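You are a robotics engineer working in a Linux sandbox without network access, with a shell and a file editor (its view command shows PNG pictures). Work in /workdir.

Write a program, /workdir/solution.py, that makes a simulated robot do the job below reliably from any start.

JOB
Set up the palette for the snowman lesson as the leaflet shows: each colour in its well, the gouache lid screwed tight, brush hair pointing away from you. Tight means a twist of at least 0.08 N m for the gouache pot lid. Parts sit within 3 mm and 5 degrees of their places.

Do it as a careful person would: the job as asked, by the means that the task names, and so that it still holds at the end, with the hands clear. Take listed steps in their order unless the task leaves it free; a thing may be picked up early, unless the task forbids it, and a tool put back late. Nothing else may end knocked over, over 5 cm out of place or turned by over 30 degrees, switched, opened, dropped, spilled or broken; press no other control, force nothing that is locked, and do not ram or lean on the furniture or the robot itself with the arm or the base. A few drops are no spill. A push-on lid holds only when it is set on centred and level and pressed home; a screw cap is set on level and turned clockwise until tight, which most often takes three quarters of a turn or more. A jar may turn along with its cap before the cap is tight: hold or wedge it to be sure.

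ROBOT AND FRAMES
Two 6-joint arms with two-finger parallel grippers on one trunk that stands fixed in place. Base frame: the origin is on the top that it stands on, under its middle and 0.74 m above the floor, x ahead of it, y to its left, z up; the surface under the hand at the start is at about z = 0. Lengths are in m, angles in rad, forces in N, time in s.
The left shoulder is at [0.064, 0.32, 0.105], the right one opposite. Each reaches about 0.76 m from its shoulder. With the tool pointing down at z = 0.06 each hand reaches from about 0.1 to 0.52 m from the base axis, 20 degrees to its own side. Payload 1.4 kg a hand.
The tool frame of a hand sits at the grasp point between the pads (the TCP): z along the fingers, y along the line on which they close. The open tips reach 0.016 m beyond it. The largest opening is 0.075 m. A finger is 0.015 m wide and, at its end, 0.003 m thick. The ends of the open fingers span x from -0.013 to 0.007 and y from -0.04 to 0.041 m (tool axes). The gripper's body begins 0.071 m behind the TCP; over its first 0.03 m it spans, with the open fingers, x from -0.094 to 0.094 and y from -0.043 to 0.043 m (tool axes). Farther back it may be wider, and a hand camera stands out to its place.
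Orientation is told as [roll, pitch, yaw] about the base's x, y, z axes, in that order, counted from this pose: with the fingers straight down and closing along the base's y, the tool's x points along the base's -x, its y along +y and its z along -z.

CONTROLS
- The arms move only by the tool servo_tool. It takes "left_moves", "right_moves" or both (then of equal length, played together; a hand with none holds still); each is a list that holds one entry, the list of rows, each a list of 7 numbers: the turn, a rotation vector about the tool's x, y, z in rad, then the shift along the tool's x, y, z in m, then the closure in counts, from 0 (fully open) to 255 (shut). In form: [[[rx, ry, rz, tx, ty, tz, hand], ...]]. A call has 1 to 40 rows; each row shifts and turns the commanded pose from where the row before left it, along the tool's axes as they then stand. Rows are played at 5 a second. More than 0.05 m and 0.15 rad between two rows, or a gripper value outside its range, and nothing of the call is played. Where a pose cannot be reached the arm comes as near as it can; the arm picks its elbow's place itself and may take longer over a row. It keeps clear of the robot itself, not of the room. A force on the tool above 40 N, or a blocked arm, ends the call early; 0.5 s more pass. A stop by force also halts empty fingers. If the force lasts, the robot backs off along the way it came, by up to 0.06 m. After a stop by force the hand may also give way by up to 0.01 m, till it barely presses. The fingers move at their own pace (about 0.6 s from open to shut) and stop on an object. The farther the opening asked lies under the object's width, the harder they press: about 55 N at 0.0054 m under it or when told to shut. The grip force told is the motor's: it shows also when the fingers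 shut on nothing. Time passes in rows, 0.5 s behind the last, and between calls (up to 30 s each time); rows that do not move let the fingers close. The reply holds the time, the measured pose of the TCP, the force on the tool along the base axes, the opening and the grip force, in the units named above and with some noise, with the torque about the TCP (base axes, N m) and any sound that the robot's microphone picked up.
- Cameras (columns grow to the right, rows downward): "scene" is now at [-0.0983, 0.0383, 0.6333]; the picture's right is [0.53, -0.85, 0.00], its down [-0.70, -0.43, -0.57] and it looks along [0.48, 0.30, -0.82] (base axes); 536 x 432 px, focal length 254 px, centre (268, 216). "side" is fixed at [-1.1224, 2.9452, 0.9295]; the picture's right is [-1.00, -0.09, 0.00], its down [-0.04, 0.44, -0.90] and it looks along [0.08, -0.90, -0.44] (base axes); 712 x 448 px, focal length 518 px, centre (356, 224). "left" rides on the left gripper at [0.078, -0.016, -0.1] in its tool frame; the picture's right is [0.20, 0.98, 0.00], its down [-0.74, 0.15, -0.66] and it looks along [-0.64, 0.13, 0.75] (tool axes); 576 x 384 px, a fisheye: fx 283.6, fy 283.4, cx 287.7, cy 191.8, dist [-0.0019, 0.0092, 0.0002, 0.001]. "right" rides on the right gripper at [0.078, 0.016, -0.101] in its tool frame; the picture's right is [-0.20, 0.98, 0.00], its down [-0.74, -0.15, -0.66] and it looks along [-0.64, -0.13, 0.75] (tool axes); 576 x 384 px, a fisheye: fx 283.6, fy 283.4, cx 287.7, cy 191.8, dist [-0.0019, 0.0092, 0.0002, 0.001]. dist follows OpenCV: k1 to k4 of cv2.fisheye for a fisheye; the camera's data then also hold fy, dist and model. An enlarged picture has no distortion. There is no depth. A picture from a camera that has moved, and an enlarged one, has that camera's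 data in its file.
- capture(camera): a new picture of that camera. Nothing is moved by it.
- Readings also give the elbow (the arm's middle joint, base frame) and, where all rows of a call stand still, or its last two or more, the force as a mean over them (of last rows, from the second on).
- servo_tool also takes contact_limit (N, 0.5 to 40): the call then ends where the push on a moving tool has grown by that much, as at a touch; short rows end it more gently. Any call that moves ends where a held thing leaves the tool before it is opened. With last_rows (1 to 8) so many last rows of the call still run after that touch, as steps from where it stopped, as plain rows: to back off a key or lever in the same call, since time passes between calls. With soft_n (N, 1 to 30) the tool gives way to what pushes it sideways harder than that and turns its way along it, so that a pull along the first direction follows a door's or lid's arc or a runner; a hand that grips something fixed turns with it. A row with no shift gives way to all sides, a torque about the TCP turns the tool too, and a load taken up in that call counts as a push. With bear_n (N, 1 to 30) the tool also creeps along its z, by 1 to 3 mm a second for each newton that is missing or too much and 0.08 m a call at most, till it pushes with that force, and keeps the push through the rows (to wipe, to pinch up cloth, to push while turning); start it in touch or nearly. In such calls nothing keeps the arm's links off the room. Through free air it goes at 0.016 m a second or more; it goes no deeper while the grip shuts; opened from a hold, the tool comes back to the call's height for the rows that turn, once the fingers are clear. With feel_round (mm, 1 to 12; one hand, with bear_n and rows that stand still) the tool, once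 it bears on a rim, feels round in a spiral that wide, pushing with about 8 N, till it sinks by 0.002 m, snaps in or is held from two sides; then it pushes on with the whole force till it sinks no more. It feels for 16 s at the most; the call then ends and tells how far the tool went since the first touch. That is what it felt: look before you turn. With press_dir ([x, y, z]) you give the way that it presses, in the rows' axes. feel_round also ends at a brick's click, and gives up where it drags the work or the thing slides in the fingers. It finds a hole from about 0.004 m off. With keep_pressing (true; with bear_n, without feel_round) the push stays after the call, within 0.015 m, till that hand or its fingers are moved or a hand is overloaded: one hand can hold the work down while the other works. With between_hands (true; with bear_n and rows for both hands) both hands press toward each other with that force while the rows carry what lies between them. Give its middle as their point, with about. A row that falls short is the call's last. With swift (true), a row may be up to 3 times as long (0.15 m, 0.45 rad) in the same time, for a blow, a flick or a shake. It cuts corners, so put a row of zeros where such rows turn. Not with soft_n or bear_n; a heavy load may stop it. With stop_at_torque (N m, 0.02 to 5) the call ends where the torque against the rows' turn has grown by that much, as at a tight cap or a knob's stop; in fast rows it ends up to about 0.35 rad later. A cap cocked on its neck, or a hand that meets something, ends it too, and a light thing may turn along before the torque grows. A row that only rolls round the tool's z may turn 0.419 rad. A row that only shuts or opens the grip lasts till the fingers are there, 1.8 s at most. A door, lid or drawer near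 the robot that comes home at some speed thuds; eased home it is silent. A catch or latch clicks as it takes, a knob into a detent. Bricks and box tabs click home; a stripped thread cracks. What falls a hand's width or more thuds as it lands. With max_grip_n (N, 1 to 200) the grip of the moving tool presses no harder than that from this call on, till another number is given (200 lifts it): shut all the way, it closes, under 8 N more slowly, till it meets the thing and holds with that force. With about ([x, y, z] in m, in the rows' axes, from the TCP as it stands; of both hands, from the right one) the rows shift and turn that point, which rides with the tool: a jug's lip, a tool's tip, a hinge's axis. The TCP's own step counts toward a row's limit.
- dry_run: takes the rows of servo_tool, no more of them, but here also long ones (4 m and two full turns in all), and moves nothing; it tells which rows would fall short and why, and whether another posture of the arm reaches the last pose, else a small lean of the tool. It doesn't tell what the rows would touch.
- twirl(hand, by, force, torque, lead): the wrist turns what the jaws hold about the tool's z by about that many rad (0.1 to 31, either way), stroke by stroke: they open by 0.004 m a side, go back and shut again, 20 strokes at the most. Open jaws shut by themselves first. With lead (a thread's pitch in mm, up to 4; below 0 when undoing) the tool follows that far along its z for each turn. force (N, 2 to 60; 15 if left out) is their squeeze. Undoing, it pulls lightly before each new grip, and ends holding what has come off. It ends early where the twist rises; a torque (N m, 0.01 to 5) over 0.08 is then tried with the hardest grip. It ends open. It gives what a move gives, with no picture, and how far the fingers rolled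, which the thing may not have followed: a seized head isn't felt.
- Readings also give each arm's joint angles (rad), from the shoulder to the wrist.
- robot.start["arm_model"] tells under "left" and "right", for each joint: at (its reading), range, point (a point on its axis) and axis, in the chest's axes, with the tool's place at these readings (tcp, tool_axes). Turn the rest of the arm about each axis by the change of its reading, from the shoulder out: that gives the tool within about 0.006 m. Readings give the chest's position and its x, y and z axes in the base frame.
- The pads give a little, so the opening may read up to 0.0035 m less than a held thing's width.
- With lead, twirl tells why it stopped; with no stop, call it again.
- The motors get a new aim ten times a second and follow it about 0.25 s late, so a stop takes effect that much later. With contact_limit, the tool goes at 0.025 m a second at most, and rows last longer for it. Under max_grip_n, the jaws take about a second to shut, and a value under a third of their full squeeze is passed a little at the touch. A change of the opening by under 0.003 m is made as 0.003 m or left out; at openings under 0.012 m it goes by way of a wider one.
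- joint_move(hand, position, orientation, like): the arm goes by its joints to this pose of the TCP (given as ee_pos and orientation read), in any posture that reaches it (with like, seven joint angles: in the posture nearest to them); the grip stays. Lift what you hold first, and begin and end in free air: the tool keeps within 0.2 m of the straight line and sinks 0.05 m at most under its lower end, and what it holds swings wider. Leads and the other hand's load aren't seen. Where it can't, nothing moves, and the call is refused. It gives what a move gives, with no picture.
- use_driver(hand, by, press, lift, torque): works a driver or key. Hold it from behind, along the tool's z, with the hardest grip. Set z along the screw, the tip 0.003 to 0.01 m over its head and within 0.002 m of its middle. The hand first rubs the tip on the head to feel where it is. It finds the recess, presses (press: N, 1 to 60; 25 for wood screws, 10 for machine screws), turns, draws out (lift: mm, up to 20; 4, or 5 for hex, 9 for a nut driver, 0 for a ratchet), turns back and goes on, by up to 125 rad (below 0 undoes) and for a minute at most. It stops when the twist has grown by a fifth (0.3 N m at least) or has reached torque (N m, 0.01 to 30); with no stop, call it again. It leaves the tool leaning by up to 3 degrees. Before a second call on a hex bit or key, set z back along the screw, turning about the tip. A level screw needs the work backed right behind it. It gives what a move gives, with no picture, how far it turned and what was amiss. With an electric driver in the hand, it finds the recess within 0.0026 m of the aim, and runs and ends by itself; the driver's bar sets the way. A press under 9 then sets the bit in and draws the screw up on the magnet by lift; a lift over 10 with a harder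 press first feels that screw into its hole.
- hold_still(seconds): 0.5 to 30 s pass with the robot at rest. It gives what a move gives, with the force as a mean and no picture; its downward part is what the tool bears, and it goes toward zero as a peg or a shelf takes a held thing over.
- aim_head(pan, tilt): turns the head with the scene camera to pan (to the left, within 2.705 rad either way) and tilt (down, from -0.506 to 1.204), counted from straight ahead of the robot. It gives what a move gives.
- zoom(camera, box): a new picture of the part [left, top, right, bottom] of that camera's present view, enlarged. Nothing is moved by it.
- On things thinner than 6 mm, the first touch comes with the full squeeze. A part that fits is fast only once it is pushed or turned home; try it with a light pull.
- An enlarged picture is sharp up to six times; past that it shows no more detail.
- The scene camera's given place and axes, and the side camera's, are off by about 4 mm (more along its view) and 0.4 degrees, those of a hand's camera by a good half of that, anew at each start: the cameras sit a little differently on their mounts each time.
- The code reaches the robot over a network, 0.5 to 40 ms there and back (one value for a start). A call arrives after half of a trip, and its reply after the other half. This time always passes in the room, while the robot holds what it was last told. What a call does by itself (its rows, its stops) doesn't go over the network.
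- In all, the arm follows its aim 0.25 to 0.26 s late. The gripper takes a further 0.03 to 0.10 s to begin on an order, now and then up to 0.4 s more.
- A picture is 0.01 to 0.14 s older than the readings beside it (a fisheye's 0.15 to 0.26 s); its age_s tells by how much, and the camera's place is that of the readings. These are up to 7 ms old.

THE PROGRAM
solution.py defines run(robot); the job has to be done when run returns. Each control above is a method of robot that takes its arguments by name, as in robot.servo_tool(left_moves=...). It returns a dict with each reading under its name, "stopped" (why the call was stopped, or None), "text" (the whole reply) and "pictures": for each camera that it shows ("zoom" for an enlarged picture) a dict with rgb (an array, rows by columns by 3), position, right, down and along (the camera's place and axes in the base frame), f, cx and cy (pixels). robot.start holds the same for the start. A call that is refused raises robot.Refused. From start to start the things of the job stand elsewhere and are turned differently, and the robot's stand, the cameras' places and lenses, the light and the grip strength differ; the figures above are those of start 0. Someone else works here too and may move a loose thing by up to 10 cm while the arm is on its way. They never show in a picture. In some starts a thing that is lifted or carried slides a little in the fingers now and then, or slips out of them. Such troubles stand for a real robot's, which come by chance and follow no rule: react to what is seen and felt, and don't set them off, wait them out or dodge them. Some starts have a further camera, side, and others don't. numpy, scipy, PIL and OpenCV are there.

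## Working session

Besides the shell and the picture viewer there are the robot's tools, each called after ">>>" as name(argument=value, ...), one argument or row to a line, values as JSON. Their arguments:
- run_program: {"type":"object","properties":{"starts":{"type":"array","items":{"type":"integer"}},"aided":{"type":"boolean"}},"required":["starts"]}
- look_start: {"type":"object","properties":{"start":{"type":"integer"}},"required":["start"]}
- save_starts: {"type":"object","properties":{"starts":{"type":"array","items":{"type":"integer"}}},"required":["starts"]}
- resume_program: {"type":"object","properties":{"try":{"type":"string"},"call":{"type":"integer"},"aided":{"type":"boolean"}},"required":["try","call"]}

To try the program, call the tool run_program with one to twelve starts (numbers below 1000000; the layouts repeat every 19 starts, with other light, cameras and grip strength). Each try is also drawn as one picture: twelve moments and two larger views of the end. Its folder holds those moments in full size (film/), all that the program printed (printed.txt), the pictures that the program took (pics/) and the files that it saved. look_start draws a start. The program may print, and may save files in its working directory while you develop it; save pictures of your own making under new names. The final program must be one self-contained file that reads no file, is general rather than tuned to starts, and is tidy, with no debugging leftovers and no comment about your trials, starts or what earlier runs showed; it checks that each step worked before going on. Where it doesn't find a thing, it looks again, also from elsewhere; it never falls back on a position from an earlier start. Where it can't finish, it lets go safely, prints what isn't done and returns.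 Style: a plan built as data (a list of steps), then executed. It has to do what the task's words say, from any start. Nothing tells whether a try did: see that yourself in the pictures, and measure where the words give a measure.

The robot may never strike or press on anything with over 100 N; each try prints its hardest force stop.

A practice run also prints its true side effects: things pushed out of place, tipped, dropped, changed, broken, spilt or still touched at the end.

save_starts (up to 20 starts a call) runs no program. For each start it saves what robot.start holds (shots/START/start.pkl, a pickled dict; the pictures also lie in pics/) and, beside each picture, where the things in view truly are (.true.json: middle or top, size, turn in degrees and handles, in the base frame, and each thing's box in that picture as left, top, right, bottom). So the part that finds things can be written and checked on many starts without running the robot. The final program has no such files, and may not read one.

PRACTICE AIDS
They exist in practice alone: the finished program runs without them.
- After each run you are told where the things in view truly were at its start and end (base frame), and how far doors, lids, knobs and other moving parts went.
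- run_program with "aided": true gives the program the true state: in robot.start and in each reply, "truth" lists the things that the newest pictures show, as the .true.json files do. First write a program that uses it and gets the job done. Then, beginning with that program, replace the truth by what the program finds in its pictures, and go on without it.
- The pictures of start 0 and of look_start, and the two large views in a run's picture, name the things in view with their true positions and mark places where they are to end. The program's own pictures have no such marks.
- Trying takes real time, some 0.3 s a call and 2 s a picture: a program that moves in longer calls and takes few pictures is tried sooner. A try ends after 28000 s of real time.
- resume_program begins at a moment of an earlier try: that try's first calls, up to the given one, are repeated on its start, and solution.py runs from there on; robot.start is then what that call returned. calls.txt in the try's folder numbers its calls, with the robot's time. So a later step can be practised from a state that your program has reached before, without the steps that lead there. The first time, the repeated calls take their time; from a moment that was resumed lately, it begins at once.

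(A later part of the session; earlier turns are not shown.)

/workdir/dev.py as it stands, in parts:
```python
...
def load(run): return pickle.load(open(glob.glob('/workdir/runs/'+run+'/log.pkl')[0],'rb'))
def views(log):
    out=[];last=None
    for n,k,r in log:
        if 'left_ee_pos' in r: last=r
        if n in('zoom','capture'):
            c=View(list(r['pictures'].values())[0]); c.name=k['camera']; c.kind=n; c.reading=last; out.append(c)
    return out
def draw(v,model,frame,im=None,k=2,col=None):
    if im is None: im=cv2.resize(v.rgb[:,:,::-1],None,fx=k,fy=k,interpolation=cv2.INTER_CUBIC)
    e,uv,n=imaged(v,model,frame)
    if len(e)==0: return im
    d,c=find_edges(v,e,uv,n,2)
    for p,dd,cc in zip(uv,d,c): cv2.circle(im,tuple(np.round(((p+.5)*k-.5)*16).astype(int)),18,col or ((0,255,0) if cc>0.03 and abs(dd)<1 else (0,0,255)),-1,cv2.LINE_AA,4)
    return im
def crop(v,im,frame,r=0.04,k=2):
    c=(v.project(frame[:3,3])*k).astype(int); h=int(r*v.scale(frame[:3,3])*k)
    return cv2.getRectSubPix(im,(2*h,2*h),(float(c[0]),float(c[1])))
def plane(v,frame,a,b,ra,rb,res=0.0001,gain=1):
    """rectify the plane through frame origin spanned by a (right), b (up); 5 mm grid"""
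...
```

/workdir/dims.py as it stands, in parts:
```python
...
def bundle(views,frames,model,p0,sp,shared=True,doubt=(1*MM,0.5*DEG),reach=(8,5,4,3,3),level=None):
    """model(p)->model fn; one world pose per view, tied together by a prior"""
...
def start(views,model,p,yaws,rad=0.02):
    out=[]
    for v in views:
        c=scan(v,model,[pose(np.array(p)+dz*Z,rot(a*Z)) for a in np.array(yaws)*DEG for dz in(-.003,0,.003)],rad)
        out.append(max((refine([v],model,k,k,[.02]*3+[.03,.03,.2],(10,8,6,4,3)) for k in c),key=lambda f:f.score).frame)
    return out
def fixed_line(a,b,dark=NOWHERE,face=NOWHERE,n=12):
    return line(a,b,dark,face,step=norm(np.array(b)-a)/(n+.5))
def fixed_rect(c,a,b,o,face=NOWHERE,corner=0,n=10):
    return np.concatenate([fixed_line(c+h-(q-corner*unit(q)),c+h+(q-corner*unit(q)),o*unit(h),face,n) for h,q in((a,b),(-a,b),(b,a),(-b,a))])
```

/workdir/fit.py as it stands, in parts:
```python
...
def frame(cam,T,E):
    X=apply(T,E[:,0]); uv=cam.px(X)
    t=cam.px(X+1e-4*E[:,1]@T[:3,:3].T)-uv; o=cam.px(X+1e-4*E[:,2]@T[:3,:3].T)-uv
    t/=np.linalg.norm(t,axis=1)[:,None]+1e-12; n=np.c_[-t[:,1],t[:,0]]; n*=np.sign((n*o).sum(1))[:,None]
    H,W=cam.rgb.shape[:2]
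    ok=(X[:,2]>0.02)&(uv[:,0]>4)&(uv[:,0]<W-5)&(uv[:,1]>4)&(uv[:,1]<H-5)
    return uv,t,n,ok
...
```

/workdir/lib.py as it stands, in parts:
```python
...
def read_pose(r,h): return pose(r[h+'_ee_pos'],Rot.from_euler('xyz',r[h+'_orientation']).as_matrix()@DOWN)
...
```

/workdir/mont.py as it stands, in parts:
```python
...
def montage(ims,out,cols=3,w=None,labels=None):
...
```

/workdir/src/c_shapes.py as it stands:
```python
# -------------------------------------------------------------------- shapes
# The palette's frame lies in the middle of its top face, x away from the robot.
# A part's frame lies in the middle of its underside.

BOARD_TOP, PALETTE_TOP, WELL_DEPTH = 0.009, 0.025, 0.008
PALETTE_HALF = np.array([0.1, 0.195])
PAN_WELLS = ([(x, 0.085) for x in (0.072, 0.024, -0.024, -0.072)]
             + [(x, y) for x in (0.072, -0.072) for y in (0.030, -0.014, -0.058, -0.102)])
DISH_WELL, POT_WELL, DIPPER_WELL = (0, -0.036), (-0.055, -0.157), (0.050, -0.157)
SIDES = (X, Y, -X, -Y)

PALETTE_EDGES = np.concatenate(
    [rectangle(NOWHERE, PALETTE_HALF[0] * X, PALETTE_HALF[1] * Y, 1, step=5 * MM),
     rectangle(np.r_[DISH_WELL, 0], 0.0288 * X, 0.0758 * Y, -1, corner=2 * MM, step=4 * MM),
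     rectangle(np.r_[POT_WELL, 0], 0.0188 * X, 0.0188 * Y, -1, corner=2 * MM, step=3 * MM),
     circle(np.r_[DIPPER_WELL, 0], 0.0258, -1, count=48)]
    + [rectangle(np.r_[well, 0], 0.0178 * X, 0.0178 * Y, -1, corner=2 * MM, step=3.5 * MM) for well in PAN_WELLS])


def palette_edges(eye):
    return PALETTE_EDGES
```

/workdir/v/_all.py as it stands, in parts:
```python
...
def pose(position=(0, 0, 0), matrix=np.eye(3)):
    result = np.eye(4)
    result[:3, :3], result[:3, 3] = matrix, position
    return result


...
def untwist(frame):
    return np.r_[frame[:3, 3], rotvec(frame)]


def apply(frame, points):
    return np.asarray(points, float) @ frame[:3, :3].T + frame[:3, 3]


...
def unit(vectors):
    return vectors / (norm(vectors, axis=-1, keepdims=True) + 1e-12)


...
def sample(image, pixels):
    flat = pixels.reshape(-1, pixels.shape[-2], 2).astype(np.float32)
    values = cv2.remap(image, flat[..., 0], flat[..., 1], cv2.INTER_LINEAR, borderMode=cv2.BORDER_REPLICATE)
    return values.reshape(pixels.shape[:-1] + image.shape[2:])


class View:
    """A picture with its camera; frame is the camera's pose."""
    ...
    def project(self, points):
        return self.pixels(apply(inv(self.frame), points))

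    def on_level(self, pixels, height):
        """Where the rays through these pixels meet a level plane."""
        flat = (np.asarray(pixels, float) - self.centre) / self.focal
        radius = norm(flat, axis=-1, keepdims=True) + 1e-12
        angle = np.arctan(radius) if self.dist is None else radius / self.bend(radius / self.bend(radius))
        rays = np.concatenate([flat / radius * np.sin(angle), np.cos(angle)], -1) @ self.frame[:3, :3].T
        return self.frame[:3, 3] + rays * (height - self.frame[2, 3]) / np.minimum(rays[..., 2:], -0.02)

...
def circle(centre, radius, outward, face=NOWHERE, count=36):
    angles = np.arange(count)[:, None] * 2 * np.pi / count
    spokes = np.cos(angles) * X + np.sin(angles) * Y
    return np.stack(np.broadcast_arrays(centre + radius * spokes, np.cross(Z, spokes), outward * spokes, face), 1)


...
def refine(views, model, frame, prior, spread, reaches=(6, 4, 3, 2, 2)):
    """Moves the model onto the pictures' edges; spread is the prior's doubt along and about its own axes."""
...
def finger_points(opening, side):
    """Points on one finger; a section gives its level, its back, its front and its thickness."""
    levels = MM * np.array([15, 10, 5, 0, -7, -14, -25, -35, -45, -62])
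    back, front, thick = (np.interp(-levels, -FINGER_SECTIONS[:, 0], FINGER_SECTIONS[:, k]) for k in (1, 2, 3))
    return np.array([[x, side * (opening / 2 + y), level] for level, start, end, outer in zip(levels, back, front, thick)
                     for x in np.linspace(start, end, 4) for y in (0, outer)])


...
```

View /workdir/v/a.png

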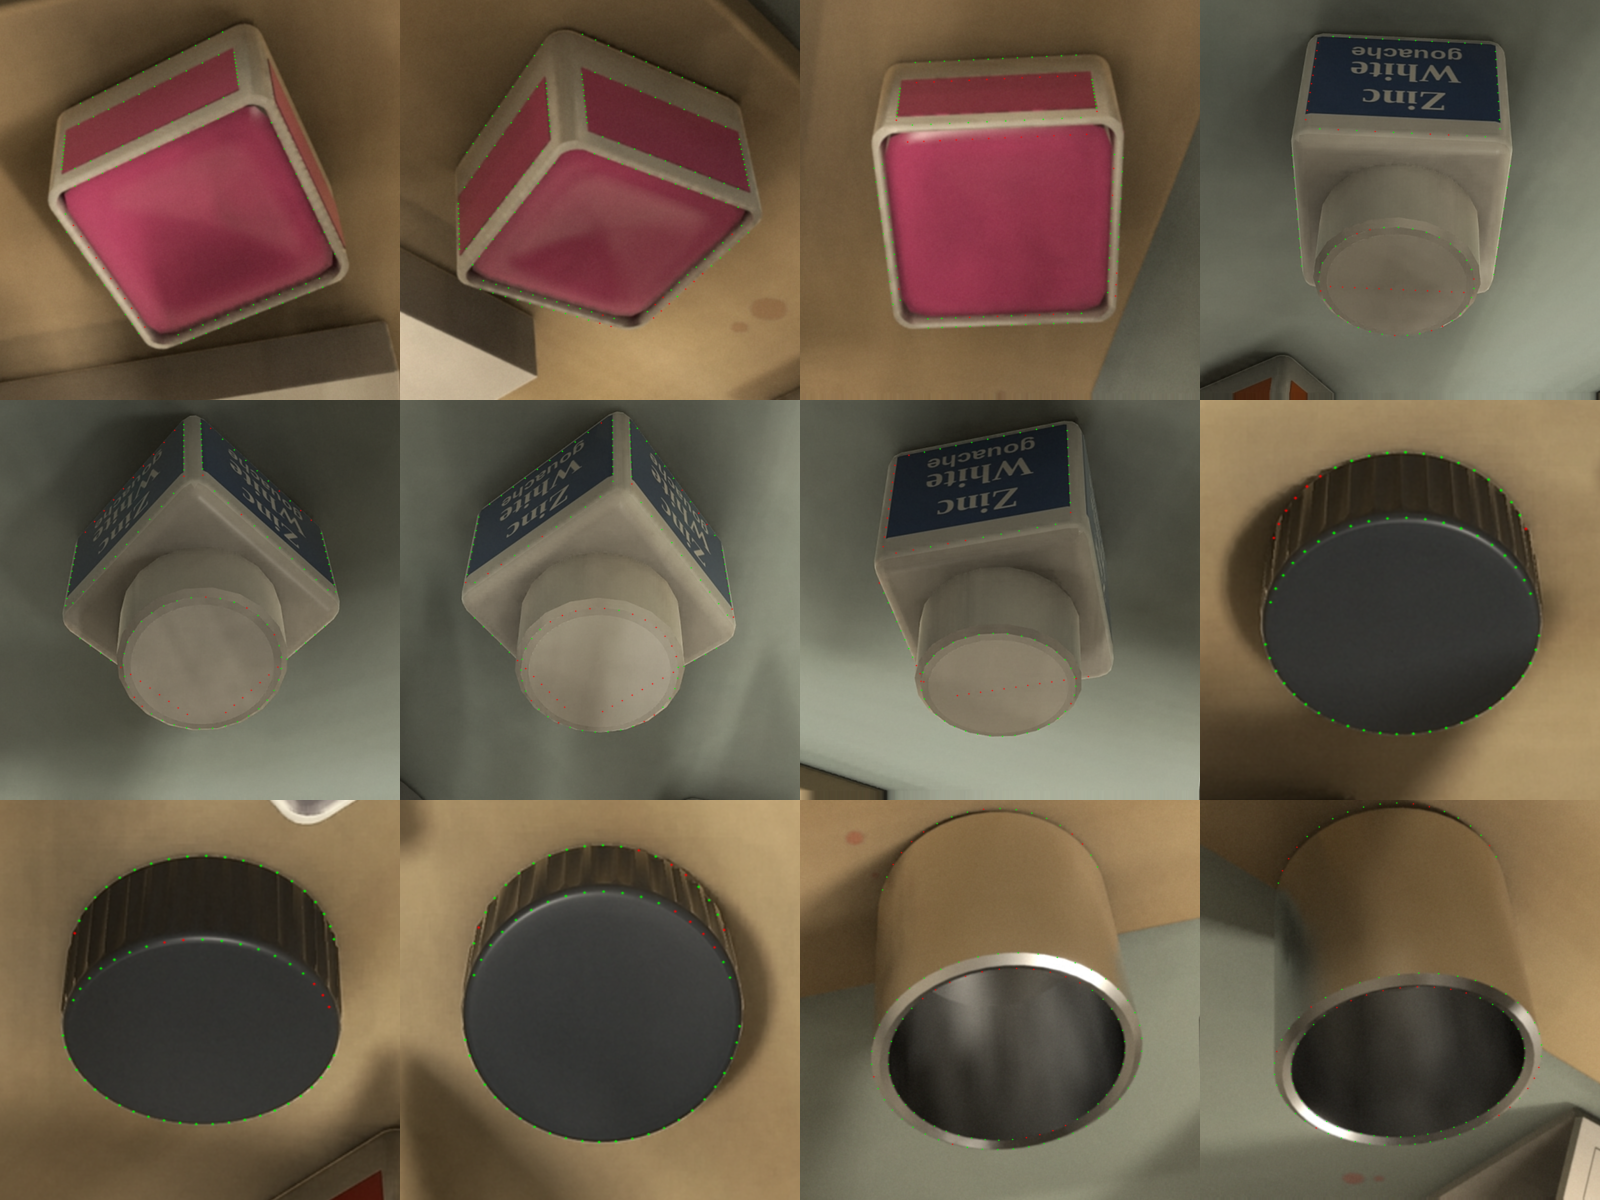

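```bash
cd /workdir && cat > t7.py <<'E'
from dims import *
X_=pickle.load(open('runs/009_start2/extra.pkl','rb')); S=X_['shots']; V=[s[2] for s in S]; ims=[]; P=X_['P']
def show(vs,m,Fs,r,h):
    for v,F in zip(vs,Fs): ims.append(crop(v,draw(v,m,F),F@pose(h*Z),r))
def pot(p):
    lw,lt,lb,top,neck,sh,sz,nz=p*MM
    def m(eye):
        c=circle(nz*Z,neck,1); c=c[c[:,0]@unit(eye*[1,1,0])<0.003]
        out=[circle(.046*Z,top,0),c]
        for n in SIDES:
            t=np.cross(Z,n)*0.014
            if eye@n>0.018: out+=[fixed_rect(.018*n+(lt+lb)/2*Z,lw*unit(t),(lt-lb)/2*Z,-1,n,.001)]
            elif eye@n>-0.05: out+=[fixed_line(sh*n+sz*Z-t,sh*n+sz*Z+t,n)]
        return np.concatenate(out)
    return m
p0=np.array([16,26,2.5,12.8,14,17.6,31,45.]); vs=V[19:23]
Fs=start(vs,pot(p0),[.081,.109,.004],range(36,50,3))
print('pot lw,lt,lb,top,neck,sh,sz,nz'); p,Fs=bundle(vs,Fs,pot,p0,np.array([2,2,2,2,2,.3,2,.3]),level=0.3*DEG,reach=(10,8,5,4,3,3)); show(vs[:2],pot(p),Fs,.036,.025)
def dish(p):
    ax,ay,wi,fx,fy,fz=p*MM
    def m(eye):
        out=[fixed_rect(.021*Z,ax*X,ay*Y,1,corner=.006,n=20),fixed_rect(.021*Z,(ax-wi)*X,(ay-wi)*Y,-1,corner=.006,n=20)]
        for n,h,l in((X,fx,.02),(-X,fx,.02),(Y,fy,.065),(-Y,fy,.065)):
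            t=np.cross(Z,n)*l; out.append(fixed_line(h*n-t,h*n+t,n,n))
        return np.concatenate(out)
    return m
p0=np.array([74.8,27.8,2.5,74,27,3.]); vs=V[0:3]
Fs=start(vs,dish(p0),[.3,-.385,.013],range(-4,5,2))
print('dish'); p,Fs=bundle(vs,Fs,dish,p0,np.array([.05,1,2,2,2,2]),level=0.3*DEG); show(vs[1:3],dish(p),Fs[1:],.09,.015)
# cradles: views registered on the palette
def reg(i): return refine([S[i][5],V[i]],palette_edges,S[i][4].frame,S[i][4].frame,[.01]*3+[.02]*3,(4,3,2)).frame
for i,x in((9,-.059),(11,.047)):
    F=reg(i); ims.append(plane(V[i],F@pose([x,.15,0]),-Y,Z,(-.045,.035),(-.005,.035),res=.0001,gain=1.5))
F=reg(9); v=S[9][5]
for i in(1,2,3): 
    F=S[i][4].frame
montage(ims[:4],'v/a.png',4,400); montage(ims[4:],'v/b.png',2)
a=cv2.imread('v/a.png');b=cv2.imread('v/b.png'); cv2.imwrite('v/a.png',np.vstack([a,cv2.resize(b,(1600,b.shape[0]))]))
# palette thickness
def thick(p):
    return lambda eye:np.concatenate([PALETTE_EDGES]+[fixed_line(n*h-p[0]*MM*Z-np.cross(Z,n)*l,n*h-p[0]*MM*Z+np.cross(Z,n)*l,NOWHERE,n,40) for n,h,l in((-X,.1,.19),(Y,.195,.095),(-Y,.195,.095))])
idx=[1,13,14,17,21,22]; 
for t in(12.,14.): bundle([S[i][5] for i in idx],[S[i][4].frame for i in idx],thick,[t],np.array([3.]),shared=False,reach=(4,3,2))
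E
time python3 t7.py
```

```text
pot lw,lt,lb,top,neck,sh,sz,nz
15.81(0.02) 24.84(0.08) 1.57(0.16) 12.78(0.03) 13.80(0.05) 17.87(0.07) 30.29(0.27) 44.97(0.10)
    [ 79.7 108.5   6.7] 41.8 1.6
    [ 82.6 111.8   3.9] 42.5 1.0
    [ 81.5 110.2   4.8] 41.3 2.0
    [ 84.2 113.5   3.1] 42.0 0.6
dish
74.79(0.05) 28.04(0.05) 2.50(0.04) 74.00(2.00) 26.63(0.13) 3.00(2.00)
    [ 300.2 -382.    11. ] 0.1 0.1
    [ 299.4 -380.9   10.9] -0.6 1.0
    [ 301.  -382.8   10.6] 0.3 0.1
13.67(0.07)
    [ 349.9 -111.8   24.4] -0.0 0.7
    [ 348.8 -110.    25. ] 0.2 0.5
    [ 349.7 -108.6   23.8] 0.2 0.7
    [ 350.2 -112.4   28.8] -0.1 0.5
    [ 352.9 -113.    26.9] 0.1 1.4
    [ 353.1 -110.5   29.3] 0.3 1.1
13.67(0.07)
    [ 349.9 -111.8   24.4] -0.0 0.7
    [ 348.8 -110.    25. ] 0.2 0.5
    [ 349.7 -108.6   23.8] 0.2 0.7
    [ 350.2 -112.4   28.8] -0.1 0.5
    [ 353.  -113.    26.8] 0.1 1.4
    [ 353.1 -110.5   29.3] 0.3 1.1
real	0m12.251s
user	0m20.338s
sys	0m0.351s
```

View /workdir/v/a.png

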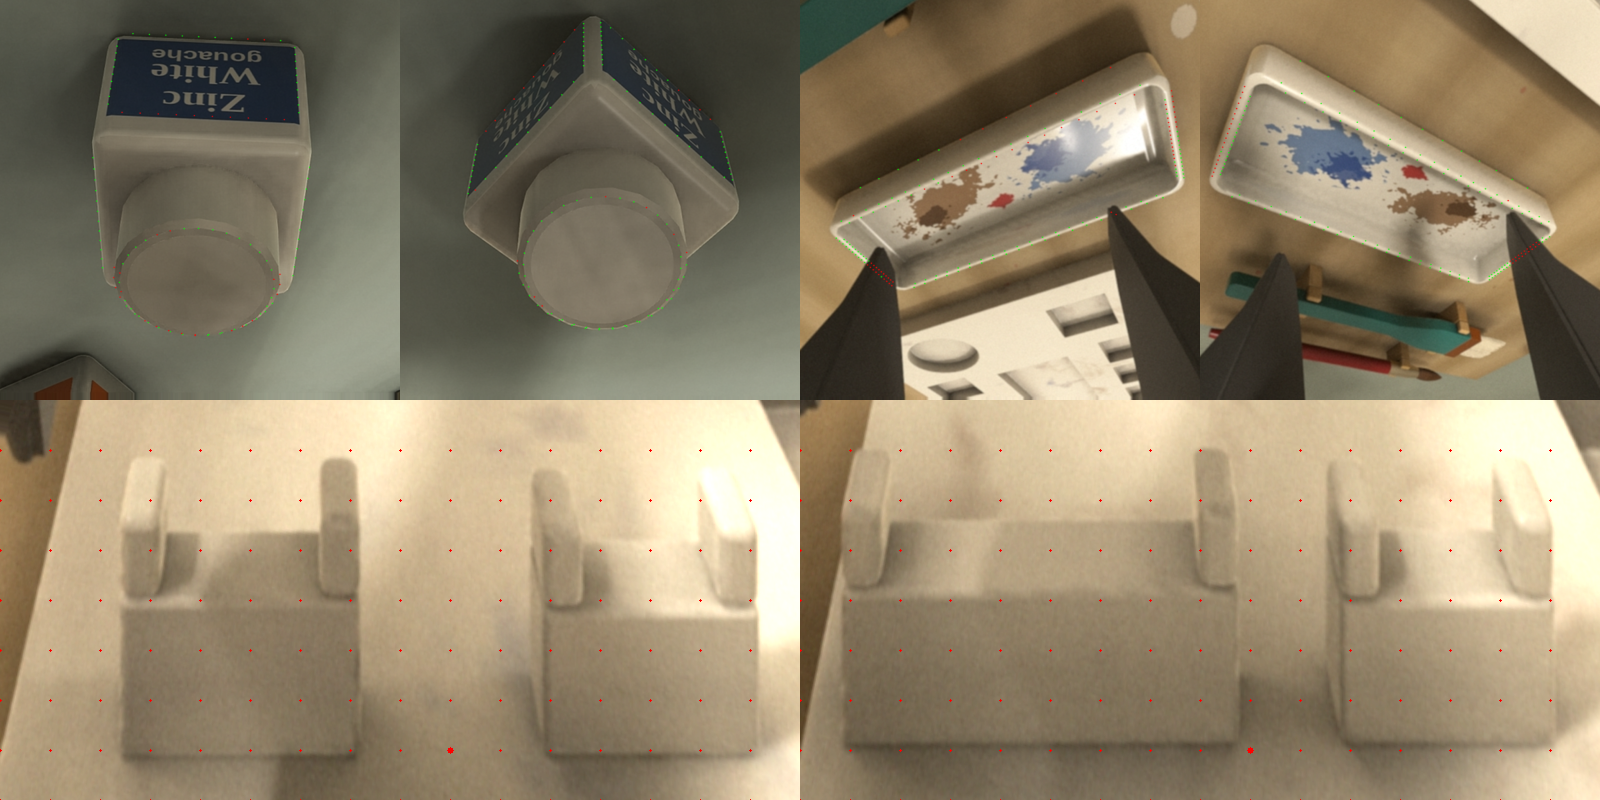

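```bash
cd /workdir && sed -i 's/BOARD_TOP, PALETTE_TOP, WELL_DEPTH = 0.009, 0.025, 0.008/BOARD_TOP, PALETTE_TOP, WELL_DEPTH = 0.009, 0.023, 0.008/' src/c_shapes.py
cat > t7.py <<'E'
from dims import *
X_=pickle.load(open('runs/009_start2/extra.pkl','rb')); S=X_['shots']; V=[s[2] for s in S]; ims=[]
F=pose([0.35,-0.5,0.0315])
o=[plane(V[6],F,X,Y,(-.11,.02),(-.045,.045),res=.00016,gain=1.3),plane(V[7],F,X,Y,(-.02,.11),(-.045,.045),res=.00016,gain=1.3)]
print(V[6].frame[:3,3],V[7].frame[:3,3])
cv2.imwrite('v/a.png',np.hstack(o))
# scene: corrected camera, top view
for run,off in(('004_start13',-0.6),):
    W=views(load(run)); P=pose([.35,.285+off,.023])
    f=refine([W[4]],palette_edges,P,P,[.01]*3+[.02]*3,(10,8,5,3,2,2)); print(f.score,untwist(inv(P)@f.frame)*1e3)
    for v in W: v.frame=P@inv(f.frame)@v.frame
    for nm,vi,px,z in(('board near-left',2,(1257-1072,189),.009),('board far-right',5,(1327-1072,498-432),.009),('board near edge',3,(533,515-432),.009),('board far edge',1,(1070-536,28),.009),('leaflet foot left',1,(899-536,49),0),('leaf foot right',5,(1100-1072,592-432),0),('mast',2,(1457-1072,262),0.005)):
        print(nm,apply(inv(P),W[vi].on_level(np.array(px,float),z)).round(3))
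E
python3 t7.py
```

```text
[ 0.29779236 -0.42271005  0.17989282] [ 0.41766253 -0.42190328  0.17949701]
0.9769288479538635 [ 2.92807444 -4.30002794 -2.32278434 -0.84968642 -1.15829825 -1.87861947]
board near-left [-0.17   0.447 -0.014]
board far-right [ 0.166 -0.449 -0.014]
board near edge [-0.266 -0.15  -0.014]
board far edge [ 0.111  0.053 -0.014]
leaflet foot left [ 0.193  0.206 -0.023]
leaf foot right [ 0.19  -0.212 -0.023]
mast [-0.346  0.316 -0.018]
```

View /workdir/v/a.png

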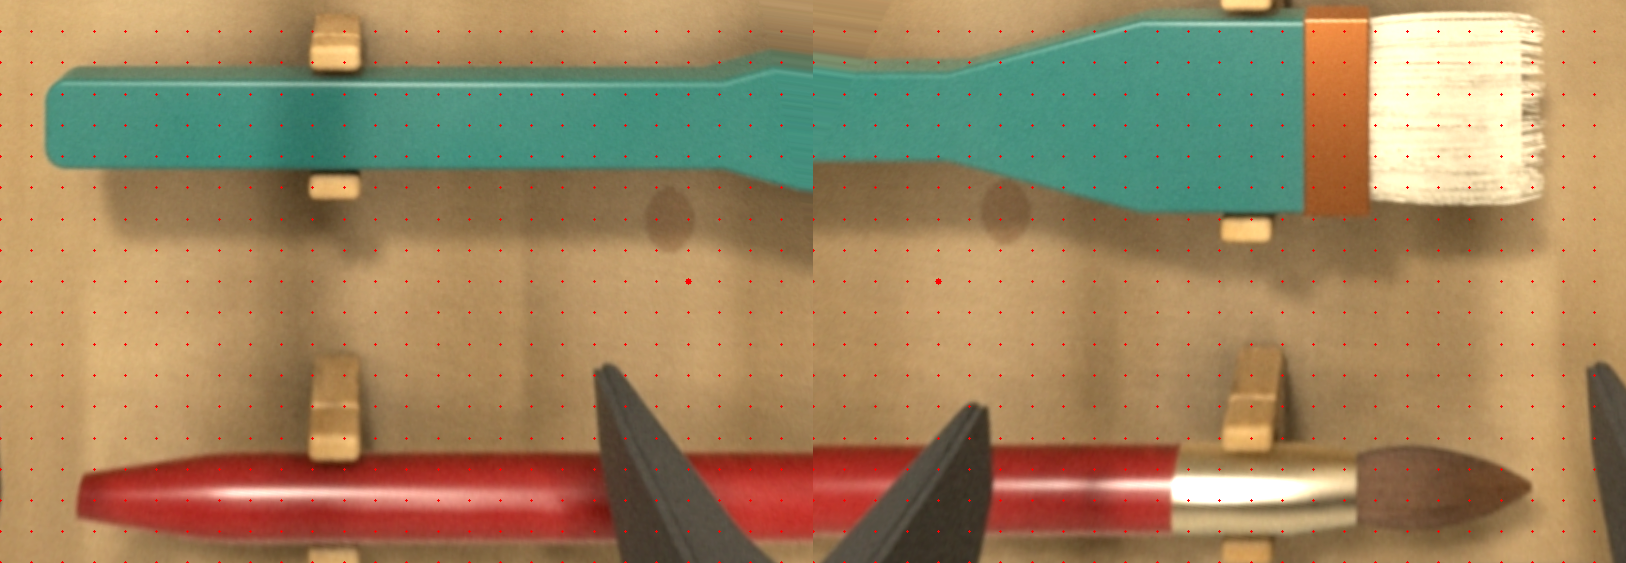

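```bash
cd /workdir && cat > t7.py <<'E'
from dims import *
W=views(load('004_start13')); P=pose([.35,.285-.6,.023])
f=refine([W[4]],palette_edges,P,P,[.01]*3+[.02]*3,(10,8,5,3,2,2))
for v in W: v.frame=P@inv(f.frame)@v.frame
v=W[0]; o=apply(inv(P),v.frame[:3,3])
for px,y in(((142,68),.21),((256,33),-.21)):
    d=np.r_[(np.array(px)-v.centre)/v.focal,1]@v.frame[:3,:3].T; print((o+d*(y-o[1])/d[1]).round(3))
ims=[]
for s in(0,2,5,7,9,15,18,22):
    v=View(pickle.load(open(f'shots/{s}/start.pkl','rb'))['pictures']['scene'])
    off={0:0,2:-.4,5:-.5,7:-.1,9:-.1,15:-.35,18:-.5,3:-.4}[s%19]
    ims.append(plane(v,pose([.35,.285+off,0.005]),-Y,X,(-.8,.8),(-.5,.45),res=.002)[::1,::1] if 0 else sample(v.rgb,v.project(np.stack(np.broadcast_arrays(.35+np.arange(.45,-.5,-.002)[:,None],.285+off+np.arange(.8,-.8,-.002)[None],.005),-1)))[:,:,::-1])
montage(ims,'v/a.png',3,540)
E
python3 t7.py
```

```text
[0.314 0.21  0.253]
[ 0.33 -0.21  0.24]
```

View /workdir/v/a.png

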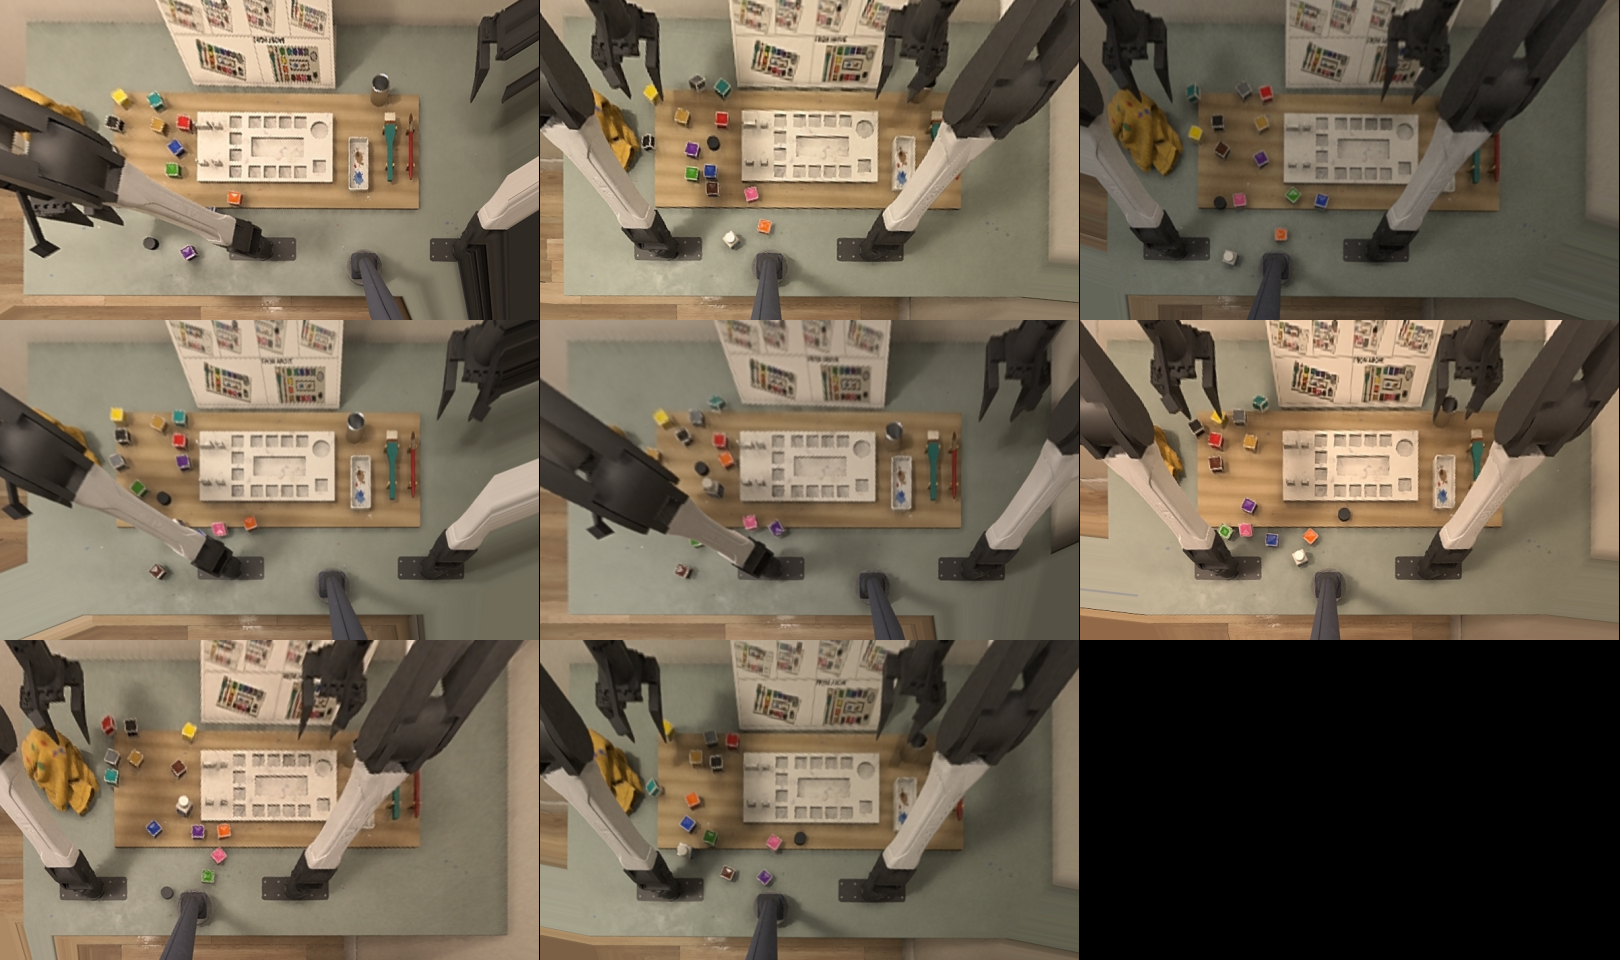

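```bash
cd /workdir && cat > t7.py <<'E'
from dims import *
from lib import read_pose
W=[v for v in views(load('005*')) if v.name=='scene' and v.kind=='zoom'][-3:]
ims=[]
for v in W:
    im=np.clip(255*(v.rgb[:,:,::-1]/255.)**0.7,0,255).astype(np.uint8).copy(); T=read_pose(v.reading,'right')
    for p in v.project(apply(T,np.concatenate([HAND_BODY]+[finger_points(v.reading['right_width'],s) for s in(1,-1)]))): cv2.circle(im,tuple(p.astype(int)),1,(0,0,255),-1)
    ims.append(im)
montage(ims,'v/a.png',3)
E
python3 t7.py
```

```text
(no output)
```

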